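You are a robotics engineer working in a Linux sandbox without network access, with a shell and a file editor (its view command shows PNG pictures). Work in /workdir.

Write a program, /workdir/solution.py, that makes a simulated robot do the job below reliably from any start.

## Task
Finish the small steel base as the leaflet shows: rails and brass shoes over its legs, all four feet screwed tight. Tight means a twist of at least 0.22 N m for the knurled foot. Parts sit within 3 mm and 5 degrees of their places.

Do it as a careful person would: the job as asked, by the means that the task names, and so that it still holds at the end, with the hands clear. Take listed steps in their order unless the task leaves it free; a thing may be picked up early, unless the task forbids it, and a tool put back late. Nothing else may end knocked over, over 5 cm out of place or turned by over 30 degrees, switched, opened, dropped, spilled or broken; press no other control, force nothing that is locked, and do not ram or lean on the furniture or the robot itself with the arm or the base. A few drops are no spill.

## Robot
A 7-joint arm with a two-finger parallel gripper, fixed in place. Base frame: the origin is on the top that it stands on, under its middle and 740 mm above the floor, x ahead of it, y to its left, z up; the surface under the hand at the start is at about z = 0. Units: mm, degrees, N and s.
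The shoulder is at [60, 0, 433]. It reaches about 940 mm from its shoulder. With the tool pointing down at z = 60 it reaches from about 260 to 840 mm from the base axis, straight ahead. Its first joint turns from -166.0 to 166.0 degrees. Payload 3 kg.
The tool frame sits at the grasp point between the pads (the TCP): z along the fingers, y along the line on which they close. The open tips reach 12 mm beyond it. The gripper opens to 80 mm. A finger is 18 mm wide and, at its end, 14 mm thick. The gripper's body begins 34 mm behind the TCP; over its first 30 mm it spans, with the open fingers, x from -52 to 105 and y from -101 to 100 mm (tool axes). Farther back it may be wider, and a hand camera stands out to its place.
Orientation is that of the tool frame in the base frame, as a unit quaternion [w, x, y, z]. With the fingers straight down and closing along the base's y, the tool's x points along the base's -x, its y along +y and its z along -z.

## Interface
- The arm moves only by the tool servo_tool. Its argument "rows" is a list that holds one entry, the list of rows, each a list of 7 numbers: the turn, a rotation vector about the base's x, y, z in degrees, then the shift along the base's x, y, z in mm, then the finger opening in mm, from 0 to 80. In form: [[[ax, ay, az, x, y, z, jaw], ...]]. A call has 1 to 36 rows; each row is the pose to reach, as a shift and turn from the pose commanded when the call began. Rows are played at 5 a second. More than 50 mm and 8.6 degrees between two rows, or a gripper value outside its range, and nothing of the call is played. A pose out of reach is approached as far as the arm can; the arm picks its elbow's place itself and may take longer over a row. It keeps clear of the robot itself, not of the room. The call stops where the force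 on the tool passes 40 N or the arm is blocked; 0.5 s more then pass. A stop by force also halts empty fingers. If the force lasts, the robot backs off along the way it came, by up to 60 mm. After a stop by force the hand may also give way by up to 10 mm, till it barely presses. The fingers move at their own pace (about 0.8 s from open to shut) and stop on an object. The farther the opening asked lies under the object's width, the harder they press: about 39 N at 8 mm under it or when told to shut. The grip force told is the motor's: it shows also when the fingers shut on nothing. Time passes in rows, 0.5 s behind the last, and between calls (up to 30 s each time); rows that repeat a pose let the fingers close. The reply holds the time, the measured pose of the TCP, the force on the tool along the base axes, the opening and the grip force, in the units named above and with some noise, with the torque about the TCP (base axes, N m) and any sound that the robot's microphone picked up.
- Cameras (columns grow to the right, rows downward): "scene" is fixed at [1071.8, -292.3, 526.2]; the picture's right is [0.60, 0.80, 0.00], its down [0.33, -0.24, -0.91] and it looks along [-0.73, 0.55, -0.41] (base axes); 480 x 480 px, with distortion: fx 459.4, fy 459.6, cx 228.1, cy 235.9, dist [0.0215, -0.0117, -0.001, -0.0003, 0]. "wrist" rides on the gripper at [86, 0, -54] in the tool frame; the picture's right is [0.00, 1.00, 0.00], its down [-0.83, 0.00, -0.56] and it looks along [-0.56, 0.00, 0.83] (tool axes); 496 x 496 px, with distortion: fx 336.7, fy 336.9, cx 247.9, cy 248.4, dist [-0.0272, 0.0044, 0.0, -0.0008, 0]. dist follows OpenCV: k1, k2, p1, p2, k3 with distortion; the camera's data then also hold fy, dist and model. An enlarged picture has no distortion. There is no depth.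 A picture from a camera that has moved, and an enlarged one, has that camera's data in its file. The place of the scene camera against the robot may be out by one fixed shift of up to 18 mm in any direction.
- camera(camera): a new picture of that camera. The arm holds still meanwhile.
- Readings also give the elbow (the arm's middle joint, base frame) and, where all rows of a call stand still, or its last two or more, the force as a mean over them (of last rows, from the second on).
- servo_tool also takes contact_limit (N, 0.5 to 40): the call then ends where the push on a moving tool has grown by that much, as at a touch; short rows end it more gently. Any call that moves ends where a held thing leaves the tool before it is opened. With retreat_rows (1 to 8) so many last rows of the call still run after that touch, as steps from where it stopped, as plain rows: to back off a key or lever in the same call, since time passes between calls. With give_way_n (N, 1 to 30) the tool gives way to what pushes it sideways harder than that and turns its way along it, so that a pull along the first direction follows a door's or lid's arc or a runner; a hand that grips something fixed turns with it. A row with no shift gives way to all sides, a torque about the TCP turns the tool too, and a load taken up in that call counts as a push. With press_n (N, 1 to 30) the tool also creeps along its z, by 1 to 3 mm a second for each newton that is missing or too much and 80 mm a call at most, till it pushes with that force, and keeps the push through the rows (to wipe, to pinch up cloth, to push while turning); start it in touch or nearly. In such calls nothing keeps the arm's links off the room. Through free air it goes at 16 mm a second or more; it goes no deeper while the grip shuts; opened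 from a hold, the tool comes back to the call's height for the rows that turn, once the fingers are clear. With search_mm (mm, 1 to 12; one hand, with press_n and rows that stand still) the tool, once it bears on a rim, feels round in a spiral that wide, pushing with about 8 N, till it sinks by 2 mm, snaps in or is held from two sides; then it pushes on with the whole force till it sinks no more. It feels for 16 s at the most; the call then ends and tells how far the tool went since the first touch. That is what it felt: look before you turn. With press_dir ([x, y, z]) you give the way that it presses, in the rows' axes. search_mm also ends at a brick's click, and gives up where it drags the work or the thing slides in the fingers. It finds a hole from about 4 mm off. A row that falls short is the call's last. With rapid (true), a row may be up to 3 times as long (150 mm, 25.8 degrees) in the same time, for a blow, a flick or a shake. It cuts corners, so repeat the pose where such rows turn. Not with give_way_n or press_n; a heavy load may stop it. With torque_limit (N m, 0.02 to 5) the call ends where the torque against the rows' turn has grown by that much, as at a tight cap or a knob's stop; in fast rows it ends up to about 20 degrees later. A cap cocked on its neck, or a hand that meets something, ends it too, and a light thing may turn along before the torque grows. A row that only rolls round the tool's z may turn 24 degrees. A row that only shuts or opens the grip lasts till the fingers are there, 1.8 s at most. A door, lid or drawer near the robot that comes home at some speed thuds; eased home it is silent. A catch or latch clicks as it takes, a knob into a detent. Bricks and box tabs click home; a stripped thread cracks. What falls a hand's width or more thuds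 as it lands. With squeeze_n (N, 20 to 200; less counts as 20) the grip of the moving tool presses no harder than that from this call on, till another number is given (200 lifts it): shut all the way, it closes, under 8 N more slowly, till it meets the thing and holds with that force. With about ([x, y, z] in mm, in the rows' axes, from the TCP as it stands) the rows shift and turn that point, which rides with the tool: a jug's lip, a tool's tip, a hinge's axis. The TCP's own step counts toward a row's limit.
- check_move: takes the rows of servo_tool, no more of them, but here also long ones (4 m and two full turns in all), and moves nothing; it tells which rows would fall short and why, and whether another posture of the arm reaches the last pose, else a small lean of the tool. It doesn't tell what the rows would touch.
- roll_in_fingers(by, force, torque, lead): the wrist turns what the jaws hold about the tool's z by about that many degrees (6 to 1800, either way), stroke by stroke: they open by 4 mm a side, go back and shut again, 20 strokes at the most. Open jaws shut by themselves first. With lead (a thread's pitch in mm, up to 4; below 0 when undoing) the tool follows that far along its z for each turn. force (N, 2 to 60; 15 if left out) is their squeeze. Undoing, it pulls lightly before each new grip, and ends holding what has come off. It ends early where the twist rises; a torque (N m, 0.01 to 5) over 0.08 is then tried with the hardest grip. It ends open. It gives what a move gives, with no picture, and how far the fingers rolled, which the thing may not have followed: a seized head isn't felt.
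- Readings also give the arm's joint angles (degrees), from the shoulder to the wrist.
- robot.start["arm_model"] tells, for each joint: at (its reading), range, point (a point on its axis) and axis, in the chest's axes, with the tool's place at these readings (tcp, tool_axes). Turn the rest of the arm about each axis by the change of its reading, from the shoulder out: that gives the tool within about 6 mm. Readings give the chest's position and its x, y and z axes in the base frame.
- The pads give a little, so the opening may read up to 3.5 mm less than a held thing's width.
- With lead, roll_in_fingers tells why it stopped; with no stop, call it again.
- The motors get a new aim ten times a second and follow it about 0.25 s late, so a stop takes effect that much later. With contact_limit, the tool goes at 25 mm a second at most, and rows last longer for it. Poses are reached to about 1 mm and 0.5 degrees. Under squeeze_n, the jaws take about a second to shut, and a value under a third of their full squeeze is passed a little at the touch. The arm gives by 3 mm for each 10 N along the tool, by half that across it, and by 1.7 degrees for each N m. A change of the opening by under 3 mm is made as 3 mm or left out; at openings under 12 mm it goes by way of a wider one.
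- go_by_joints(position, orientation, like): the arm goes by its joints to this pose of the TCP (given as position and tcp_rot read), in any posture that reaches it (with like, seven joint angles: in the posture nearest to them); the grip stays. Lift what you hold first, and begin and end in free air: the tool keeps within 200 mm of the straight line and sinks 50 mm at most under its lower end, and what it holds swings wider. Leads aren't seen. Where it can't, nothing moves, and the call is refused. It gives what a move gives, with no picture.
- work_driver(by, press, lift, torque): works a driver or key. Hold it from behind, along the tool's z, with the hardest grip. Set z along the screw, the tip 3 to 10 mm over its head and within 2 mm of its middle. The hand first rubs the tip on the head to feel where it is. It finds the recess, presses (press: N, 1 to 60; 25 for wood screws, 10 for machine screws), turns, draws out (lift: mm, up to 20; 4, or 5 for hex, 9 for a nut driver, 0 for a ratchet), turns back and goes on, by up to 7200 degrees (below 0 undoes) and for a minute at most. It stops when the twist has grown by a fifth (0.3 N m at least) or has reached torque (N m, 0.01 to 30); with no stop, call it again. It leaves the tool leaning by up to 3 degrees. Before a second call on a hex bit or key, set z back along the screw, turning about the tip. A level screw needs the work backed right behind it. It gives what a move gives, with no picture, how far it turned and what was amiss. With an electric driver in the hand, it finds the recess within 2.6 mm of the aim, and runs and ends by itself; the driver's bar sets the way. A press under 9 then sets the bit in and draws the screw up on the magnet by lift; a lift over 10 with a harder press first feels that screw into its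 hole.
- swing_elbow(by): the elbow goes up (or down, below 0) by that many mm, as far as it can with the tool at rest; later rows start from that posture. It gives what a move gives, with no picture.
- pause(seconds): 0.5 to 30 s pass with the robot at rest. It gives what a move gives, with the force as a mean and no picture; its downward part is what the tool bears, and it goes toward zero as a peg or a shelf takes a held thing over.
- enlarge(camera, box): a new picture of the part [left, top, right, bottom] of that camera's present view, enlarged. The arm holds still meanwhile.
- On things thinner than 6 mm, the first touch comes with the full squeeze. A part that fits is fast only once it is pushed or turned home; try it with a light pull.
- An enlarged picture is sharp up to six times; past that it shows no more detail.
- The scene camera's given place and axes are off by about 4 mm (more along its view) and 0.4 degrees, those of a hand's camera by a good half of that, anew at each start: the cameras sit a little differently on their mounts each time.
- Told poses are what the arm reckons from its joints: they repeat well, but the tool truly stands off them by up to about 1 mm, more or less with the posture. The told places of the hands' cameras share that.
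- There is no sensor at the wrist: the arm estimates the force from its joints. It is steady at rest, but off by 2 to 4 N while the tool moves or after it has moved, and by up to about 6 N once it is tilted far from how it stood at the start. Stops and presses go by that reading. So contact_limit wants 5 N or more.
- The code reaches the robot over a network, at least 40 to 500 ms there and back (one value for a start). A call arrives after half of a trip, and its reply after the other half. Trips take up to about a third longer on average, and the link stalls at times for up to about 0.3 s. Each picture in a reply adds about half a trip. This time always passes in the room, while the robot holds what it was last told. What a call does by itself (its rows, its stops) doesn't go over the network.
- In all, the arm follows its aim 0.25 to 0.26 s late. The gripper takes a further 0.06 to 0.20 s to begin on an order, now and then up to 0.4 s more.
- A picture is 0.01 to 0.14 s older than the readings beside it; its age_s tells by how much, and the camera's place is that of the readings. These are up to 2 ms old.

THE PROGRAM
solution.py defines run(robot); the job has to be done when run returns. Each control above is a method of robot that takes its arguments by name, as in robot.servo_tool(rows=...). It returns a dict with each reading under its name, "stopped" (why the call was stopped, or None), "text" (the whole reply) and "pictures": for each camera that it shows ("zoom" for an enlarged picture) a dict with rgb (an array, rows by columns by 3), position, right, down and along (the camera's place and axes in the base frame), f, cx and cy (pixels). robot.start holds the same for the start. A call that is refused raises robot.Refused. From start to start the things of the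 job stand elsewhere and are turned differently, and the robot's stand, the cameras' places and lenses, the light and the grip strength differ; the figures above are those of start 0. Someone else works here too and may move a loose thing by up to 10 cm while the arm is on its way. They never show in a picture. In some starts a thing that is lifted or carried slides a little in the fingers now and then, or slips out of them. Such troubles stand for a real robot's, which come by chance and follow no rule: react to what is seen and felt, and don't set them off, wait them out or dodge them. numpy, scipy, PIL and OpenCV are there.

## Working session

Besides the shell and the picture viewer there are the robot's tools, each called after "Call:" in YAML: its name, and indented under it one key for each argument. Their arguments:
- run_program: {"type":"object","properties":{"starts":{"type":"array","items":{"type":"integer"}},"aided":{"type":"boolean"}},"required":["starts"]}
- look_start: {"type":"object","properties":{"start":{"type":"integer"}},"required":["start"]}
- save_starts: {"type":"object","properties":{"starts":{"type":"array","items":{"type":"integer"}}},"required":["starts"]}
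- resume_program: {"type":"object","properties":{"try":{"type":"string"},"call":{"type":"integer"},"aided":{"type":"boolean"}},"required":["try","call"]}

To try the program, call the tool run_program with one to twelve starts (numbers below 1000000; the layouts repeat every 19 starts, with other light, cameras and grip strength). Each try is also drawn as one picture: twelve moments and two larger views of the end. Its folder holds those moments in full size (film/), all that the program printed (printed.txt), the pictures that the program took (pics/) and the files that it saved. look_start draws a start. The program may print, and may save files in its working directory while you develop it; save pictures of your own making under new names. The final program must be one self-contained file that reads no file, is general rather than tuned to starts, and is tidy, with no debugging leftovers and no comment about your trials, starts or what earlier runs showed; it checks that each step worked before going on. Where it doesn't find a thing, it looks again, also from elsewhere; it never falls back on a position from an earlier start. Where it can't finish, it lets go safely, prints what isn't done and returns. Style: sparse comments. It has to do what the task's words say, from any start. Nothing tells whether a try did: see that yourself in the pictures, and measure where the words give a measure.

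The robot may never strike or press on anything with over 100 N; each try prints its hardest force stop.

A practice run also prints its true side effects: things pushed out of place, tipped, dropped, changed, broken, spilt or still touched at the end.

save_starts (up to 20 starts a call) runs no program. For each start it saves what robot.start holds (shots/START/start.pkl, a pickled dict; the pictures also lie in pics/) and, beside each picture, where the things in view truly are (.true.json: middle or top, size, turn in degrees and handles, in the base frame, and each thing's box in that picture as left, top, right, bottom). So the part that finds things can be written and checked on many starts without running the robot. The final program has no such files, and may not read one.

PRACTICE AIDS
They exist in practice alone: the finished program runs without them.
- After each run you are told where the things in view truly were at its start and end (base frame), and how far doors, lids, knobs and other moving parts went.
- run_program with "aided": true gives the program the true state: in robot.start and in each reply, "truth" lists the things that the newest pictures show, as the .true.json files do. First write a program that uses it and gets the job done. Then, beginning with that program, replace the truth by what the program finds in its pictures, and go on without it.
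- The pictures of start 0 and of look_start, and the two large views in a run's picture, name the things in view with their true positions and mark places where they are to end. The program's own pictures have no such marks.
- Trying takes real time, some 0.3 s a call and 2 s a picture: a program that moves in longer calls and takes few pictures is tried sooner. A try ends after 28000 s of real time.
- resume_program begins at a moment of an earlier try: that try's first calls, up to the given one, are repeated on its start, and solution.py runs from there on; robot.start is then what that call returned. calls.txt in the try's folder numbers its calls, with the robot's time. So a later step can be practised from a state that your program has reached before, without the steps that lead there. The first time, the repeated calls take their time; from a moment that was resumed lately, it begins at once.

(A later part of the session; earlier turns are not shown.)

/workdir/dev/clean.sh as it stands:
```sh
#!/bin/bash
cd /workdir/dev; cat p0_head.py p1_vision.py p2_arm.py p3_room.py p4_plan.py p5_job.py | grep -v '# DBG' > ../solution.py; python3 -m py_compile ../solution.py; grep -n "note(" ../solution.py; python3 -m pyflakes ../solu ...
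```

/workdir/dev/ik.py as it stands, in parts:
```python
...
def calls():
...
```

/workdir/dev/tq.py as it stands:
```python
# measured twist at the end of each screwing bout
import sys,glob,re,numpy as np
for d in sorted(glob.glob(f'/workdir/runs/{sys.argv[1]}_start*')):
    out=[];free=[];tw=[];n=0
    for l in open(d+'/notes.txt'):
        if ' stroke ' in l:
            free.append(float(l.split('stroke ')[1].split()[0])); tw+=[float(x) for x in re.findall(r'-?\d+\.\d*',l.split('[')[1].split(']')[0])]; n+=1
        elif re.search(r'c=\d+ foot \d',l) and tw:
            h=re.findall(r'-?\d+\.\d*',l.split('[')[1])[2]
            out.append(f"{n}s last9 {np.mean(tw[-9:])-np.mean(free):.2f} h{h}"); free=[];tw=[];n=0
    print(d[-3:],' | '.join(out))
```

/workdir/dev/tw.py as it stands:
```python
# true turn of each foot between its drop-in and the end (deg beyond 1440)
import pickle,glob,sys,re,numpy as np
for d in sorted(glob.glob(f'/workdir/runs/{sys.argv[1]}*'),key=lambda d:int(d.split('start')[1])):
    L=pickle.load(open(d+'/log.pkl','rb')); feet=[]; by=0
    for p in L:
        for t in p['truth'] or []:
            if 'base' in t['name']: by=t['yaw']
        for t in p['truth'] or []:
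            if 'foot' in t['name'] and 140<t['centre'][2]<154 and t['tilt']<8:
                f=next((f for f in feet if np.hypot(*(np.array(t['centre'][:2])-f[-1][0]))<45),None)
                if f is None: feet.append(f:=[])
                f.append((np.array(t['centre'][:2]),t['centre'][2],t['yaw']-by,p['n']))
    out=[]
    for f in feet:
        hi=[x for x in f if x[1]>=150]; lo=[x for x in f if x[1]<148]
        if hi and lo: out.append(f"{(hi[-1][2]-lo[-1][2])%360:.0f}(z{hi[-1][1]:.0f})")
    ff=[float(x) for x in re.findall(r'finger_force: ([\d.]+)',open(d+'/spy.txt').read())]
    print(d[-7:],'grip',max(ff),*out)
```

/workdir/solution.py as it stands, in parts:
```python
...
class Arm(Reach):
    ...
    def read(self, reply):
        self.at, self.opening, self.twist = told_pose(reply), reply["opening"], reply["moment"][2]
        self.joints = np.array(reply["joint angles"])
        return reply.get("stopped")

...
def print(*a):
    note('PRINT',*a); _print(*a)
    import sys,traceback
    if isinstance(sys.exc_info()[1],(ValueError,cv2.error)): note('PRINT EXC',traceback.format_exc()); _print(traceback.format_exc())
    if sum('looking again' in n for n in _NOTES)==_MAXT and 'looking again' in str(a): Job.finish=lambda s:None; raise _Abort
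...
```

```bash
cd /workdir/dev; python3 tw.py 034; python3 tq.py 034; for s in 176 177 178 179 180 181 182 183 184 185 186 187; do echo -n "$s:"; grep -h "squeeze_n': 28" ../runs/031_start$s/spy.txt | sed -n 3p | grep -o "finger_force: [0-9.]*" | cut -d' ' -f2 | tr '\n' ' '; done
```

```text
tart179 grip 21.8 104(z151) 109(z151) 110(z151) 113(z151)
tart180 grip 21.8 103(z151) 110(z151) 106(z151) 110(z151)
tart182 grip 41.7 122(z151) 125(z151) 123(z151) 135(z151)
179 16s last9 0.27 h1.12 | 15s last9 0.29 h0.18 | 16s last9 0.25 h0.11 | 15s last9 0.24 h0.41
180 15s last9 0.26 h-0.2 | 17s last9 0.21 h0.2 | 16s last9 0.24 h-0.93 | 15s last9 0.28 h0.42
182 14s last9 0.34 h0.26 | 15s last9 0.25 h0.58 | 15s last9 0.31 h0.1 | 16s last9 0.27 h0.14
176:26.6 177:24.5 178:25.3 179:21.1 180:20.5 181:24.3 182:24.6 183:23.9 184:26.4 185:23.1 186:26.1 187:28.8 
```

```bash
cd /workdir/dev; ./clean.sh; mkdir -p bak35; cp p*.py bak35/; cp ../solution.py bak35/solution_clean.py; cd ..; grep -nE "#" solution.py | cut -c1-170; grep -nE "open\(|pickle|truth|DBG|debug|trial|run 0|import " solution.py; awk 'length>140' solution.py | wc -l; python3 - <<'EOF'
import ast,re
s=open('/workdir/solution.py').read(); t=ast.parse(s)
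names=[n.name for n in ast.walk(t) if isinstance(n,(ast.FunctionDef,ast.ClassDef))]+[x.id for n in t.body if isinstance(n,ast.Assign) for g in n.targets for x in ast.walk(g) if isinstance(x,ast.Name)]
print('unused:',[n for n in names if len(re.findall(r'\b'+n+r'\b',s))<2 and not n.startswith('__')])
for f in ast.walk(t):
    if isinstance(f,ast.FunctionDef):
        st={x.id for x in ast.walk(f) if isinstance(x,ast.Name) and isinstance(x.ctx,ast.Store)}|{a.arg for a in f.args.args}; ld={x.id for x in ast.walk(f) if isinstance(x,ast.Name) and isinstance(x.ctx,ast.Load)}
        u=st-ld-{'_','self'}
        if u: print(f.name,u)
EOF
```

```text
1967 ../solution.py
121:# ---------------------------------------------------------------- seeing
521:    if kind is FOOT:  # black between black pads, its distance is poorly seen; it slides downward, not along the ray
528:# ---------------------------------------------------------------- moving
561:WRIST = np.vstack([s.skin(18) for s in (  # x along the forearm, z along the sixth joint
847:# ---------------------------------------------------------------- what is where
852:BEHIND = [((-540, -55), (0, 200), (0, 320), Pose([0, 148, -LEG_TOP], Rot.from_euler("x", -31, degrees=True))),  # the leaflet
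853:          (1500, (0, 30), (0, 72), Pose([0, 349, -LEG_TOP])),  # the table's rim
854:          (1500, (0, 130), (0, 1200), Pose([0, 370, -LEG_TOP]))]  # the wall
859:LEDGES = (25.0, 94.0, LEG_TOP)  # where a rail may come to lie on the base: its frame, the long rails, the legs
1061:# ---------------------------------------------------------------- planning
1063:TIPPING, PINCH = 108, 15  # a lean at which a part on its head falls over; the wall at a rail's end
1444:# ---------------------------------------------------------------- the job
1446:ENTRY = {LONG: 60.0, SHORT: 46.0, SHOE: 32.0, FOOT: 15.0}  # height over its slot at which a part meets the leg
1447:EMPTY = 9.0  # shut fingers that are open less than this hold nothing
1448:THREAD, STROKE, SQUEEZE = 6.0, 150.0, 28.0  # at this squeeze the pads slip on a foot only once it is tight
1454:        self.setbacks = Trouble, robot.Refused, ValueError, cv2.error  # the last two: a view with nothing in it to fit
1459:        self.sides = itertools.cycle((0, 180, 20, 160))  # a second look at a part is from elsewhere
1460:        self.early = 7  # moves left for clearing the base's surroundings before the first rail
1741:            rest, enough = (THREAD + 1.5, 1.5) if kind is FOOT else (0.5, 4.5)  # a foot finds its thread by itself
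1804:            if firm:  # it binds though it isn't down
2:import contextlib
3:import copy
4:import functools
5:import itertools
7:import cv2
8:import numpy as np
9:from scipy.optimize import least_squares
10:from scipy.spatial.transform import Rotation as Rot
1
unused: []
```

Call:
run_program:
  starts: [188,189,190,191,192,193,194,195,196,197,198,199]
  aided: false

```text
start 188: the program ran to its end; ended at 1526 s after 820 calls; force stops 0; side effects: none; picture: runs/035_start188/film.png
truly, at the start (base frame, mm): long walnut rail middle [746.0, 251.0, 7.0], turned -46.0 degrees; long walnut rail middle [819.0, 345.0, 7.0], turned -42.0 degrees; short maple rail middle [472.0, -55.0, 7.0], turned -48.0 degrees; short maple rail middle [344.0, -104.0, 7.0], turned -14.0 degrees; brass leg shoe middle [551.0, 277.0, 17.0], turned 28.0 degrees; brass leg shoe middle [363.0, 217.0, 17.0], turned 127.0 degrees; brass leg shoe middle [338.0, 174.0, 17.0], turned -134.0 degrees; brass leg shoe middle [512.0, 186.0, 17.0], turned -87.0 degrees; knurled foot middle [265.0, 192.0, 18.0], turned -64.0 degrees; knurled foot middle [419.0, 256.0, 18.0], turned 131.0 degrees; knurled foot middle [327.0, 103.0, 18.0], turned -129.0 degrees; knurled foot middle [220.0, 84.0, 18.0], turned -155.0 degrees; small steel base middle [619.0, 88.0, 70.0], turned -135.0 degrees
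truly, at the end (base frame, mm): long walnut rail middle [564.0, 146.0, 87.0], turned -135.0 degrees; long walnut rail middle [677.0, 33.0, 87.0], turned 45.0 degrees; short maple rail middle [708.0, 179.0, 101.0], turned -45.0 degrees; short maple rail middle [532.0, 2.0, 101.0], turned -45.0 degrees; brass leg shoe middle [476.0, 58.0, 125.0], turned 134.0 degrees; brass leg shoe middle [765.0, 122.0, 125.0], turned 134.0 degrees; brass leg shoe middle [652.0, 235.0, 125.0], turned -136.0 degrees; brass leg shoe middle [588.0, -55.0, 125.0], turned -46.0 degrees; knurled foot middle [765.0, 122.0, 146.0], turned 169.0 degrees; knurled foot middle [652.0, 235.0, 146.0], turned -8.0 degrees; knurled foot middle [589.0, -55.0, 146.0], turned -48.0 degrees; knurled foot middle [475.0, 58.0, 146.0], turned 99.0 degrees; small steel base middle [620.0, 90.0, 70.0], turned -135.0 degrees
the fingers missed the brass shoe; looking again
The base is finished.

start 189: the program ran to its end; ended at 1981 s after 927 calls; force stops 0; side effects: none; picture: runs/035_start189/film.png
truly, at the start (base frame, mm): long walnut rail middle [692.0, 328.0, 7.0], turned -43.0 degrees; long walnut rail middle [718.0, 479.0, 7.0], turned -55.0 degrees; short maple rail middle [407.0, 21.0, 7.0], turned -37.0 degrees; short maple rail middle [391.0, -99.0, 7.0], turned -57.0 degrees; brass leg shoe middle [507.0, 333.0, 17.0], turned 172.0 degrees; brass leg shoe middle [177.0, 188.0, 17.0], turned 59.0 degrees; brass leg shoe middle [306.0, 356.0, 17.0], turned -110.0 degrees; brass leg shoe middle [421.0, 263.0, 17.0], turned 6.0 degrees; knurled foot middle [454.0, 462.0, 18.0], turned -97.0 degrees; knurled foot middle [296.0, 271.0, 18.0], turned 68.0 degrees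; knurled foot middle [372.0, 327.0, 18.0], turned 154.0 degrees; knurled foot middle [175.0, 90.0, 18.0], turned -179.0 degrees; small steel base middle [548.0, 159.0, 70.0], turned -135.0 degrees
truly, at the end (base frame, mm): long walnut rail middle [490.0, 213.0, 87.0], turned 44.0 degrees; long walnut rail middle [602.0, 99.0, 87.0], turned 44.0 degrees; short maple rail middle [636.0, 243.0, 101.0], turned -46.0 degrees; short maple rail middle [458.0, 69.0, 101.0], turned -46.0 degrees; brass leg shoe middle [579.0, 301.0, 125.0], turned 133.0 degrees; brass leg shoe middle [691.0, 187.0, 125.0], turned -46.0 degrees; brass leg shoe middle [401.0, 126.0, 125.0], turned -136.0 degrees; brass leg shoe middle [513.0, 12.0, 125.0], turned -47.0 degrees; knurled foot middle [691.0, 187.0, 146.0], turned 124.0 degrees; knurled foot middle [401.0, 126.0, 146.0], turned -68.0 degrees; knurled foot middle [579.0, 301.0, 146.0], turned 20.0 degrees; knurled foot middle [513.0, 12.0, 146.0], turned 91.0 degrees; small steel base middle [546.0, 156.0, 70.0], turned -136.0 degrees
the long walnut rail isn't where it was; looking again
the long walnut rail isn't where it was; looking again
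the long walnut rail isn't where it was; looking again
The base is finished.

start 190: the program ran to its end; ended at 4895 s after 3248 calls; force stops 0; side effects: none; picture: runs/035_start190/film.png
truly, at the start (base frame, mm): long walnut rail middle [90.0, 334.0, 7.0], turned 93.0 degrees; long walnut rail middle [-6.0, 325.0, 7.0], turned 90.0 degrees; short maple rail middle [503.0, 382.0, 7.0], turned 89.0 degrees; short maple rail middle [612.0, 433.0, 7.0], turned 79.0 degrees; brass leg shoe middle [419.0, 87.0, 17.0], turned -156.0 degrees; brass leg shoe middle [246.0, 240.0, 17.0], turned -121.0 degrees; brass leg shoe middle [475.0, 70.0, 17.0], turned -56.0 degrees; brass leg shoe middle [239.0, 140.0, 17.0], turned -160.0 degrees; knurled foot middle [325.0, 226.0, 18.0], turned 120.0 degrees; knurled foot middle [478.0, 147.0, 18.0], turned -86.0 degrees; knurled foot middle [312.0, 100.0, 18.0], turned 7.0 degrees; knurled foot middle [617.0, 210.0, 22.0], turned 0.0 degrees; small steel base middle [300.0, 375.0, 70.0], turned 0.0 degrees
truly, at the end (base frame, mm): long walnut rail middle [300.0, 454.0, 87.0], turned -180.0 degrees; long walnut rail middle [300.0, 294.0, 87.0], turned 180.0 degrees; short maple rail middle [425.0, 373.0, 101.0], turned 90.0 degrees; short maple rail middle [175.0, 373.0, 101.0], turned 90.0 degrees; brass leg shoe middle [425.0, 453.0, 125.0], turned -91.0 degrees; brass leg shoe middle [425.0, 294.0, 125.0], turned -90.0 degrees; brass leg shoe middle [175.0, 454.0, 125.0], turned -1.0 degrees; brass leg shoe middle [175.0, 294.0, 125.0], turned 179.0 degrees; knurled foot middle [175.0, 454.0, 146.0], turned 31.0 degrees; knurled foot middle [215.0, 283.0, 111.0], turned -109.0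 degrees; knurled foot middle [175.0, 294.0, 146.0], turned -50.0 degrees; knurled foot middle [425.0, 454.0, 146.0], turned -34.0 degrees
the fingers missed the foot; looking again
the foot wasn't seen in its leg; looking again
no loose foot was found; looking again
no loose foot was found; looking again
no loose foot was found; looking again
no loose foot was found; looking again
no loose foot was found; looking again
no loose foot was found; looking again
no loose foot was found; looking again
no loose foot was found; looking again
no loose foot was found; looking again
no loose foot was found; looking again
no loose foot was found; looking again
no loose foot was found; looking again
no loose foot was found; looking again
no loose foot was found; looking again
no loose foot was found; looking again
no loose foot was found; looking again
no loose foot was found; looking again
no loose foot was found; looking again
no loose foot was found; looking again
no loose foot was found; looking again
no loose foot was found; looking again
no loose foot was found; looking again
no loose foot was found; looking again
no loose foot was found; looking again
no loose foot was found; looking again
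no loose foot was found; looking again
no loose foot was found; looking again
Not done: 1 x foot not fitted, 1 x foot not screwed tight

start 191: the program ran to its end; ended at 1544 s after 763 calls; force stops 0; side effects: none; picture: runs/035_start191/film.png
truly, at the start (base frame, mm): long walnut rail middle [685.0, 186.0, 7.0], turned -42.0 degrees; long walnut rail middle [747.0, 327.0, 7.0], turned -43.0 degrees; short maple rail middle [442.0, -171.0, 7.0], turned -40.0 degrees; short maple rail middle [381.0, -271.0, 7.0], turned -44.0 degrees; brass leg shoe middle [489.0, 181.0, 17.0], turned 47.0 degrees; brass leg shoe middle [424.0, 263.0, 17.0], turned -4.0 degrees; brass leg shoe middle [531.0, 248.0, 17.0], turned 142.0 degrees; brass leg shoe middle [397.0, 186.0, 17.0], turned 99.0 degrees; knurled foot middle [333.0, 87.0, 18.0], turned -21.0 degrees; knurled foot middle [415.0, 121.0, 18.0], turned -37.0 degrees; knurled foot middle [255.0, -42.0, 22.0], turned -135.0 degrees; knurled foot middle [222.0, 122.0, 18.0], turned -96.0 degrees
truly, at the end (base frame, mm): long walnut rail middle [489.0, 73.0, 87.0], turned -135.0 degrees; long walnut rail middle [601.0, -40.0, 87.0], turned 45.0 degrees; short maple rail middle [633.0, 105.0, 101.0], turned 135.0 degrees; short maple rail middle [457.0, -72.0, 101.0], turned -45.0 degrees; brass leg shoe middle [513.0, -128.0, 125.0], turned 134.0 degrees; brass leg shoe middle [577.0, 162.0, 125.0], turned -46.0 degrees; brass leg shoe middle [400.0, -15.0, 125.0], turned -136.0 degrees; brass leg shoe middle [690.0, 48.0, 125.0], turned 134.0 degrees; knurled foot middle [578.0, 162.0, 146.0], turned -35.0 degrees; knurled foot middle [690.0, 48.0, 146.0], turned -88.0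 degrees; knurled foot middle [513.0, -128.0, 146.0], turned 140.0 degrees; knurled foot middle [400.0, -15.0, 146.0], turned 160.0 degrees; small steel base middle [545.0, 17.0, 70.0], turned -135.0 degrees
The base is finished.

start 192: the program ran to its end; ended at 1679 s after 815 calls; force stops 1, the hardest at 47 N; side effects: none; picture: runs/035_start192/film.png
truly, at the start (base frame, mm): long walnut rail middle [84.0, 333.0, 7.0], turned 94.0 degrees; long walnut rail middle [-30.0, 320.0, 7.0], turned -104.0 degrees; short maple rail middle [502.0, 473.0, 7.0], turned 101.0 degrees; short maple rail middle [608.0, 429.0, 7.0], turned 92.0 degrees; brass leg shoe middle [259.0, 42.0, 17.0], turned -12.0 degrees; brass leg shoe middle [287.0, 150.0, 17.0], turned 100.0 degrees; brass leg shoe middle [308.0, 220.0, 17.0], turned 90.0 degrees; brass leg shoe middle [547.0, 270.0, 17.0], turned 100.0 degrees; knurled foot middle [212.0, 159.0, 18.0], turned 92.0 degrees; knurled foot middle [587.0, 127.0, 18.0], turned 37.0 degrees; knurled foot middle [549.0, 210.0, 22.0], turned 0.0 degrees; knurled foot middle [617.0, 210.0, 22.0], turned 0.0 degrees; small steel base middle [300.0, 375.0, 70.0], turned 0.0 degrees
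truly, at the end (base frame, mm): long walnut rail middle [296.0, 451.0, 87.0], turned -180.0 degrees; long walnut rail middle [295.0, 291.0, 87.0], turned 0.0 degrees; short maple rail middle [420.0, 370.0, 101.0], turned 90.0 degrees; short maple rail middle [171.0, 370.0, 101.0], turned 90.0 degrees; brass leg shoe middle [421.0, 451.0, 125.0], turned 89.0 degrees; brass leg shoe middle [171.0, 290.0, 125.0], turned 179.0 degrees; brass leg shoe middle [171.0, 450.0, 125.0], turned 178.0 degrees; brass leg shoe middle [421.0, 290.0, 125.0], turned -1.0 degrees; knurled foot middle [171.0, 290.0, 146.0], turned 42.0 degrees; knurled foot middle [171.0, 450.0, 146.0], turned -41.0 degrees; knurled foot middle [421.0, 290.0, 146.0], turned -84.0 degrees; knurled foot middle [421.0, 450.0, 146.0], turned -80.0 degrees; small steel base middle [296.0, 370.0, 70.0], turned 0.0 degrees
the arm was stopped: stopped in row 2: the force on the tool passed its limit at 47 N (the readings are from after the stop); looking again
The base is finished.

start 193: the program ran to its end; ended at 1652 s after 777 calls; force stops 1, the hardest at 44 N; side effects: none; picture: runs/035_start193/film.png
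truly, at the start (base frame, mm): long walnut rail middle [101.0, 327.0, 7.0], turned 87.0 degrees; long walnut rail middle [-1.0, 328.0, 7.0], turned 84.0 degrees; short maple rail middle [501.0, 393.0, 7.0], turned 89.0 degrees; short maple rail middle [617.0, 365.0, 7.0], turned 77.0 degrees; brass leg shoe middle [460.0, 106.0, 17.0], turned 179.0 degrees; brass leg shoe middle [250.0, 158.0, 17.0], turned 41.0 degrees; brass leg shoe middle [397.0, 124.0, 17.0], turned 122.0 degrees; brass leg shoe middle [336.0, 178.0, 17.0], turned 89.0 degrees; knurled foot middle [179.0, 224.0, 18.0], turned 43.0 degrees; knurled foot middle [717.0, 204.0, 18.0], turned 51.0 degrees; knurled foot middle [603.0, 182.0, 21.0], turned 177.0 degrees; knurled foot middle [547.0, 109.0, 18.0], turned -65.0 degrees; small steel base middle [300.0, 375.0, 70.0], turned 0.0 degrees
truly, at the end (base frame, mm): long walnut rail middle [299.0, 451.0, 87.0], turned 180.0 degrees; long walnut rail middle [300.0, 291.0, 87.0], turned 0.0 degrees; short maple rail middle [424.0, 370.0, 101.0], turned 90.0 degrees; short maple rail middle [174.0, 371.0, 101.0], turned 90.0 degrees; brass leg shoe middle [424.0, 450.0, 125.0], turned -91.0 degrees; brass leg shoe middle [174.0, 291.0, 125.0], turned -1.0 degrees; brass leg shoe middle [175.0, 451.0, 125.0], turned 178.0 degrees; brass leg shoe middle [424.0, 291.0, 125.0], turned 89.0 degrees; knurled foot middle [425.0, 450.0, 146.0], turned -9.0 degrees; knurled foot middle [175.0, 451.0, 146.0], turned -15.0 degrees; knurled foot middle [424.0, 290.0, 146.0], turned 96.0 degrees; knurled foot middle [174.0, 291.0, 146.0], turned -143.0 degrees; small steel base middle [299.0, 371.0, 70.0], turned 0.0 degrees
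the arm was stopped: stopped in row 2: the force on the tool passed its limit at 44 N (the readings are from after the stop); looking again
The base is finished.

start 194: the program ran to its end; ended at 1530 s after 876 calls; force stops 0; side effects: none; picture: runs/035_start194/film.png
truly, at the start (base frame, mm): long walnut rail middle [694.0, 106.0, 7.0], turned -92.0 degrees; long walnut rail middle [763.0, 105.0, 7.0], turned -90.0 degrees; short maple rail middle [312.0, -43.0, 7.0], turned -90.0 degrees; short maple rail middle [242.0, -107.0, 7.0], turned -93.0 degrees; brass leg shoe middle [567.0, 165.0, 17.0], turned -125.0 degrees; brass leg shoe middle [450.0, 289.0, 17.0], turned -65.0 degrees; brass leg shoe middle [576.0, 300.0, 17.0], turned 107.0 degrees; brass leg shoe middle [508.0, 173.0, 17.0], turned -153.0 degrees; knurled foot middle [299.0, 295.0, 18.0], turned 95.0 degrees; knurled foot middle [573.0, 244.0, 18.0], turned -83.0 degrees; knurled foot middle [391.0, 312.0, 18.0], turned 7.0 degrees; knurled foot middle [231.0, 264.0, 18.0], turned -137.0 degrees; small steel base middle [500.0, 25.0, 70.0], turned 180.0 degrees
truly, at the end (base frame, mm): long walnut rail middle [500.0, 106.0, 87.0], turned -1.0 degrees; long walnut rail middle [498.0, -54.0, 87.0], turned 179.0 degrees; short maple rail middle [374.0, 28.0, 101.0], turned 89.0 degrees; short maple rail middle [624.0, 26.0, 101.0], turned -90.0 degrees; brass leg shoe middle [374.0, -53.0, 125.0], turned 179.0 degrees; brass leg shoe middle [625.0, 105.0, 125.0], turned 178.0 degrees; brass leg shoe middle [375.0, 107.0, 125.0], turned -2.0 degrees; brass leg shoe middle [623.0, -55.0, 125.0], turned 178.0 degrees; knurled foot middle [624.0, 105.0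, 146.0], turned -76.0 degrees; knurled foot middle [374.0, 107.0, 146.0], turned 90.0 degrees; knurled foot middle [373.0, -53.0, 146.0], turned -166.0 degrees; knurled foot middle [623.0, -55.0, 146.0], turned 19.0 degrees; small steel base middle [499.0, 26.0, 70.0], turned 180.0 degrees
the arm was stopped: stopped in row 5: the held thing left the tool; looking again
the brass shoe isn't where it was; looking again
The base is finished.

start 195: the program ran to its end; ended at 2666 s after 1807 calls; force stops 0; side effects: none; picture: runs/035_start195/film.png
truly, at the start (base frame, mm): long walnut rail middle [712.0, -109.0, 7.0], turned -85.0 degrees; long walnut rail middle [833.0, 17.0, 7.0], turned 94.0 degrees; short maple rail middle [289.0, -285.0, 7.0], turned 84.0 degrees; short maple rail middle [201.0, -266.0, 7.0], turned -86.0 degrees; brass leg shoe middle [516.0, 56.0, 17.0], turned 116.0 degrees; brass leg shoe middle [583.0, 25.0, 17.0], turned -96.0 degrees; brass leg shoe middle [635.0, 27.0, 17.0], turned 65.0 degrees; brass leg shoe middle [507.0, -32.0, 17.0], turned -33.0 degrees; knurled foot middle [612.0, -38.0, 18.0], turned -85.0 degrees; knurled foot middle [427.0, 119.0, 18.0], turned -69.0 degrees; knurled foot middle [342.0, 121.0, 18.0], turned 122.0 degrees; knurled foot middle [215.0, 41.0, 18.0], turned -43.0 degrees; small steel base middle [500.0, -175.0, 70.0], turned 180.0 degrees
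truly, at the end (base frame, mm): long walnut rail middle [500.0, -95.0, 87.0], turned 180.0 degrees; long walnut rail middle [500.0, -255.0, 87.0], turned -180.0 degrees; short maple rail middle [624.0, -174.0, 101.0], turned 90.0 degrees; short maple rail middle [374.0, -176.0, 101.0], turned -90.0 degrees; brass leg shoe middle [374.0, -95.0, 125.0], turned 90.0 degrees; brass leg shoe middle [445.0, -140.0, 15.0], turned 49.0 degrees; brass leg shoe middle [625.0, -95.0, 125.0], turned 89.0 degrees; brass leg shoe middle [625.0, -255.0, 125.0], turned -90.0 degrees; knurled foot middle [612.0, 137.0, 18.0], turned -40.0 degrees; knurled foot middle [427.0, 119.0, 18.0], turned -69.0 degrees; knurled foot middle [342.0, 121.0, 18.0], turned 122.0 degrees; knurled foot middle [215.0, 41.0, 18.0], turned -43.0 degrees
the fingers missed the brass shoe; looking again
the arm was stopped: stopped in row 7: the held thing left the tool; looking again
the arm was stopped: stopped in row 10: the held thing left the tool; looking again
the arm was stopped: stopped in row 21: the held thing left the tool; looking again
no loose brass shoe was found; looking again
no loose brass shoe was found; looking again
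no loose brass shoe was found; looking again
no loose brass shoe was found; looking again
no loose brass shoe was found; looking again
no loose brass shoe was found; looking again
no loose brass shoe was found; looking again
no loose brass shoe was found; looking again
no loose brass shoe was found; looking again
no loose brass shoe was found; looking again
no loose brass shoe was found; looking again
no loose brass shoe was found; looking again
no loose brass shoe was found; looking again
no loose brass shoe was found; looking again
no loose brass shoe was found; looking again
no loose brass shoe was found; looking again
no loose brass shoe was found; looking again
no loose brass shoe was found; looking again
no loose brass shoe was found; looking again
no loose brass shoe was found; looking again
no loose brass shoe was found; looking again
no loose brass shoe was found; looking again
no loose brass shoe was found; looking again
no loose brass shoe was found; looking again
no loose brass shoe was found; looking again
no loose brass shoe was found; looking again
no loose brass shoe was found; looking again
no loose brass shoe was found; looking again
Not done: 1 x brass shoe not fitted, 4 x foot not fitted, 4 x foot not screwed tight

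start 196: the program ran to its end; ended at 1342 s after 796 calls; force stops 0; side effects: none; picture: runs/035_start196/film.png
truly, at the start (base frame, mm): long walnut rail middle [721.0, 275.0, 7.0], turned -45.0 degrees; long walnut rail middle [800.0, 362.0, 7.0], turned 135.0 degrees; short maple rail middle [487.0, -80.0, 7.0], turned -45.0 degrees; short maple rail middle [389.0, -139.0, 7.0], turned -42.0 degrees; brass leg shoe middle [465.0, 362.0, 17.0], turned 33.0 degrees; brass leg shoe middle [592.0, 317.0, 17.0], turned -73.0 degrees; brass leg shoe middle [448.0, 259.0, 17.0], turned 146.0 degrees; brass leg shoe middle [241.0, 171.0, 17.0], turned -71.0 degrees; knurled foot middle [557.0, 221.0, 18.0], turned 152.0 degrees; knurled foot middle [464.0, 183.0, 18.0], turned -8.0 degrees; knurled foot middle [221.0, 2.0, 18.0], turned 155.0 degrees; knurled foot middle [303.0, 96.0, 18.0], turned -52.0 degrees; small steel base middle [619.0, 88.0, 70.0], turned -135.0 degrees
truly, at the end (base frame, mm): long walnut rail middle [564.0, 145.0, 87.0], turned -135.0 degrees; long walnut rail middle [676.0, 32.0, 87.0], turned -135.0 degrees; short maple rail middle [708.0, 177.0, 101.0], turned -45.0 degrees; short maple rail middle [531.0, 1.0, 101.0], turned -45.0 degrees; brass leg shoe middle [765.0, 120.0, 125.0], turned 43.0 degrees; brass leg shoe middle [475.0, 57.0, 125.0], turned 43.0 degrees; brass leg shoe middle [652.0, 233.0, 125.0], turned 134.0 degrees; brass leg shoe middle [588.0, -56.0, 125.0], turned 134.0 degrees; knurled foot middle [652.0, 234.0, 146.0], turned 22.0 degrees; knurled foot middle [765.0, 120.0, 146.0], turned -55.0 degrees; knurled foot middle [588.0, -56.0, 146.0], turned -14.0 degrees; knurled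 foot middle [475.0, 57.0, 146.0], turned -97.0 degrees; small steel base middle [620.0, 89.0, 70.0], turned -135.0 degrees
The base is finished.

start 197: the program ran to its end; ended at 1636 s after 897 calls; force stops 0; side effects: none; picture: runs/035_start197/film.png
truly, at the start (base frame, mm): long walnut rail middle [676.0, 324.0, 7.0], turned -51.0 degrees; long walnut rail middle [722.0, 499.0, 7.0], turned 133.0 degrees; short maple rail middle [468.0, -58.0, 7.0], turned -41.0 degrees; short maple rail middle [319.0, -65.0, 7.0], turned -57.0 degrees; brass leg shoe middle [490.0, 299.0, 17.0], turned 124.0 degrees; brass leg shoe middle [443.0, 251.0, 17.0], turned 155.0 degrees; brass leg shoe middle [407.0, 296.0, 17.0], turned -86.0 degrees; brass leg shoe middle [277.0, 212.0, 17.0], turned -136.0 degrees; knurled foot middle [439.0, 369.0, 18.0], turned 30.0 degrees; knurled foot middle [231.0, 120.0, 18.0], turned 110.0 degrees; knurled foot middle [334.0, 370.0, 18.0], turned -18.0 degrees; knurled foot middle [351.0, 76.0, 18.0], turned -132.0 degrees
truly, at the end (base frame, mm): long walnut rail middle [493.0, 215.0, 87.0], turned -135.0 degrees; long walnut rail middle [606.0, 102.0, 87.0], turned -135.0 degrees; short maple rail middle [637.0, 248.0, 101.0], turned -45.0 degrees; short maple rail middle [462.0, 71.0, 101.0], turned -45.0 degrees; brass leg shoe middle [518.0, 14.0, 125.0], turned -137.0 degrees; brass leg shoe middle [404.0, 127.0, 125.0], turned 134.0 degrees; brass leg shoe middle [694.0, 191.0, 125.0], turned -136.0 degrees; brass leg shoe middle [581.0, 304.0, 125.0], turned 135.0 degrees; knurled foot middle [404.0, 127.0, 146.0], turned -123.0 degrees; knurled foot middle [694.0, 191.0, 146.0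], turned 7.0 degrees; knurled foot middle [581.0, 304.0, 146.0], turned -149.0 degrees; knurled foot middle [518.0, 14.0, 146.0], turned 144.0 degrees; small steel base middle [549.0, 159.0, 70.0], turned -135.0 degrees
the brass shoe isn't where it was; looking again
no free way for the hand was found; looking again
The base is finished.

start 198: the program ran to its end; ended at 1767 s after 826 calls; force stops 0; side effects: none; picture: runs/035_start198/film.png
truly, at the start (base frame, mm): long walnut rail middle [619.0, 317.0, 7.0], turned -45.0 degrees; long walnut rail middle [741.0, 341.0, 7.0], turned -50.0 degrees; short maple rail middle [407.0, -63.0, 7.0], turned -40.0 degrees; short maple rail middle [342.0, -149.0, 7.0], turned -30.0 degrees; brass leg shoe middle [492.0, 330.0, 17.0], turned -74.0 degrees; brass leg shoe middle [500.0, 249.0, 17.0], turned -161.0 degrees; brass leg shoe middle [459.0, 212.0, 17.0], turned -128.0 degrees; brass leg shoe middle [553.0, 286.0, 17.0], turned -12.0 degrees; knurled foot middle [414.0, 168.0, 18.0], turned -116.0 degrees; knurled foot middle [405.0, 261.0, 18.0], turned -179.0 degrees; knurled foot middle [273.0, 86.0, 21.0], turned -68.0 degrees; knurled foot middle [292.0, 197.0, 18.0], turned -59.0 degrees; small steel base middle [548.0, 88.0, 70.0], turned -135.0 degrees
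truly, at the end (base frame, mm): long walnut rail middle [493.0, 145.0, 87.0], turned 45.0 degrees; long walnut rail middle [606.0, 32.0, 87.0], turned 45.0 degrees; short maple rail middle [638.0, 178.0, 101.0], turned -45.0 degrees; short maple rail middle [461.0, 0.0, 101.0], turned -45.0 degrees; brass leg shoe middle [517.0, -56.0, 125.0], turned -46.0 degrees; brass leg shoe middle [695.0, 120.0, 125.0], turned 134.0 degrees; brass leg shoe middle [405.0, 57.0, 125.0], turned -137.0 degrees; brass leg shoe middle [582.0, 233.0, 125.0], turned -46.0 degrees; knurled foot middle [405.0, 57.0, 146.0], turned 123.0 degrees; knurled foot middle [581.0, 234.0, 146.0], turned 54.0 degrees; knurled foot middle [518.0, -56.0, 146.0], turned 177.0 degrees; knurled foot middle [694.0, 121.0, 146.0], turned 159.0 degrees; small steel base middle [550.0, 89.0, 70.0], turned -135.0 degrees
The base is finished.

start 199: the program ran to its end; ended at 1471 s after 852 calls; force stops 0; side effects: none; picture: runs/035_start199/film.png
truly, at the start (base frame, mm): long walnut rail middle [195.0, 350.0, 7.0], turned 89.0 degrees; long walnut rail middle [79.0, 331.0, 7.0], turned 97.0 degrees; short maple rail middle [622.0, 445.0, 7.0], turned 90.0 degrees; short maple rail middle [731.0, 373.0, 7.0], turned 103.0 degrees; brass leg shoe middle [318.0, 111.0, 17.0], turned -18.0 degrees; brass leg shoe middle [392.0, 226.0, 17.0], turned -126.0 degrees; brass leg shoe middle [481.0, 69.0, 17.0], turned 6.0 degrees; brass leg shoe middle [315.0, 217.0, 17.0], turned 79.0 degrees; knurled foot middle [692.0, 89.0, 18.0], turned -157.0 degrees; knurled foot middle [582.0, 133.0, 18.0], turned 96.0 degrees; knurled foot middle [415.0, 163.0, 18.0], turned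 90.0 degrees; knurled foot middle [717.0, 210.0, 22.0], turned 0.0 degrees; small steel base middle [400.0, 375.0, 70.0], turned 0.0 degrees
truly, at the end (base frame, mm): long walnut rail middle [401.0, 459.0, 87.0], turned 0.0 degrees; long walnut rail middle [400.0, 298.0, 87.0], turned -1.0 degrees; short maple rail middle [525.0, 378.0, 101.0], turned 89.0 degrees; short maple rail middle [276.0, 379.0, 101.0], turned -90.0 degrees; brass leg shoe middle [274.0, 300.0, 125.0], turned -2.0 degrees; brass leg shoe middle [524.0, 298.0, 125.0], turned -92.0 degrees; brass leg shoe middle [276.0, 460.0, 125.0], turned 89.0 degrees; brass leg shoe middle [526.0, 457.0, 125.0], turned 179.0 degrees; knurled foot middle [276.0, 460.0, 146.0], turned 137.0 degrees; knurled foot middle [275.0, 300.0, 146.0], turned 29.0 degrees; knurled foot middle [526.0, 458.0, 146.0], turned 31.0 degrees; knurled foot middle [525.0, 298.0, 146.0], turned -67.0 degrees; small steel base middle [400.0, 379.0, 70.0], turned -1.0 degrees
The base is finished.
```

```bash
cd /workdir/dev; ls ../runs/035_start190 ; ls ../runs/035_start190/pics | wc -l; ls ../runs/035_start190/pics | head -4; head -3 ../runs/035_start190/calls.txt; python3 - <<'EOF'
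import re
for s in (190,192,193):
    L=[l.split() for l in open(f'/workdir/runs/035_start{s}/calls.txt') if l[0].isdigit()]
    runs=[];n=0
    for i,l in enumerate(L):
        if l[3]=='servo_tool': n+=1
        else:
            if n>9: runs.append((i-n+1,n))
            n=0
    print(s,runs[-16:], {len(l) for l in L})
EOF
```

```text
calls.txt
film
film.png
pics
printed.txt
solution.py
3268
000_scene.json
000_scene.png
000_wrist.json
000_wrist.png
1 0.9 s servo_tool
2 7.3 s go_by_joints
3 9.1 s servo_tool
190 [(352, 91), (708, 87), (873, 90)] {4}
192 [(349, 95), (472, 87), (587, 87), (705, 53), (770, 40)] {4}
193 [(300, 91), (419, 51), (482, 49), (562, 91), (681, 91)] {4}
```

```bash
cd /workdir; ls; ls dev; wc -l dev/p*.py solution.py
```

```text
__pycache__
dev
pics
runs
shots
solution.py
start0
a.png
b.png
b20.sh
bak17
bak21
bak22
bak23
bak25
bak27
bak28
bak29
bak31
bak35
cases.txt
clean.sh
dbg.py
ds.py
e.py
e1.py
e2.py
e3.py
e4.py
e5.py
e_lib.py
ed.py
full.sh
heldset.pkl
idset.pkl
ik.py
lg.py
m_scene0.png
m_scene12.png
m_wrist0.png
m_wrist12.png
maps.py
mc.py
mc1.txt
mc2.txt
mc3.txt
mct.py
mcw.py
mk.sh
mkset.py
ml.py
mont.py
mv.py
nt.sh
o.txt
o0.pkl
o1.pkl
o1.txt
o2.txt
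off.py
off_before.txt
offall.sh
old_p1.py
old_p2.py
old_p3.py
p0_head.py
p1_vision.py
p2_arm.py
p3_room.py
p4_plan.py
p5_job.py
r1.py
r2.py
r3.py
r4.py
r5.py
r6.py
r7.py
res.py
sheet.py
sk.py
sl.py
sm.sh
sp.py
st.py
stress.py
stress.sh
t.py
tq.py
tw.py
v0.py
v1.py
v10.py
v11.py
v12.py
v13.py
v14.py
v15.py
v16.py
v17.py
v18.py
v19.py
v2.py
v20.py
v21.py
v22.py
v23.py
v24.py
v3.py
v4.py
v5.py
v6.py
v7.py
v8.py
v9.py
why.py
x0.py
x1.py
x2.py
x3.py
   120 dev/p0_head.py
   407 dev/p1_vision.py
   324 dev/p2_arm.py
   219 dev/p3_room.py
   384 dev/p4_plan.py
   537 dev/p5_job.py
  1967 solution.py
  3958 total
```

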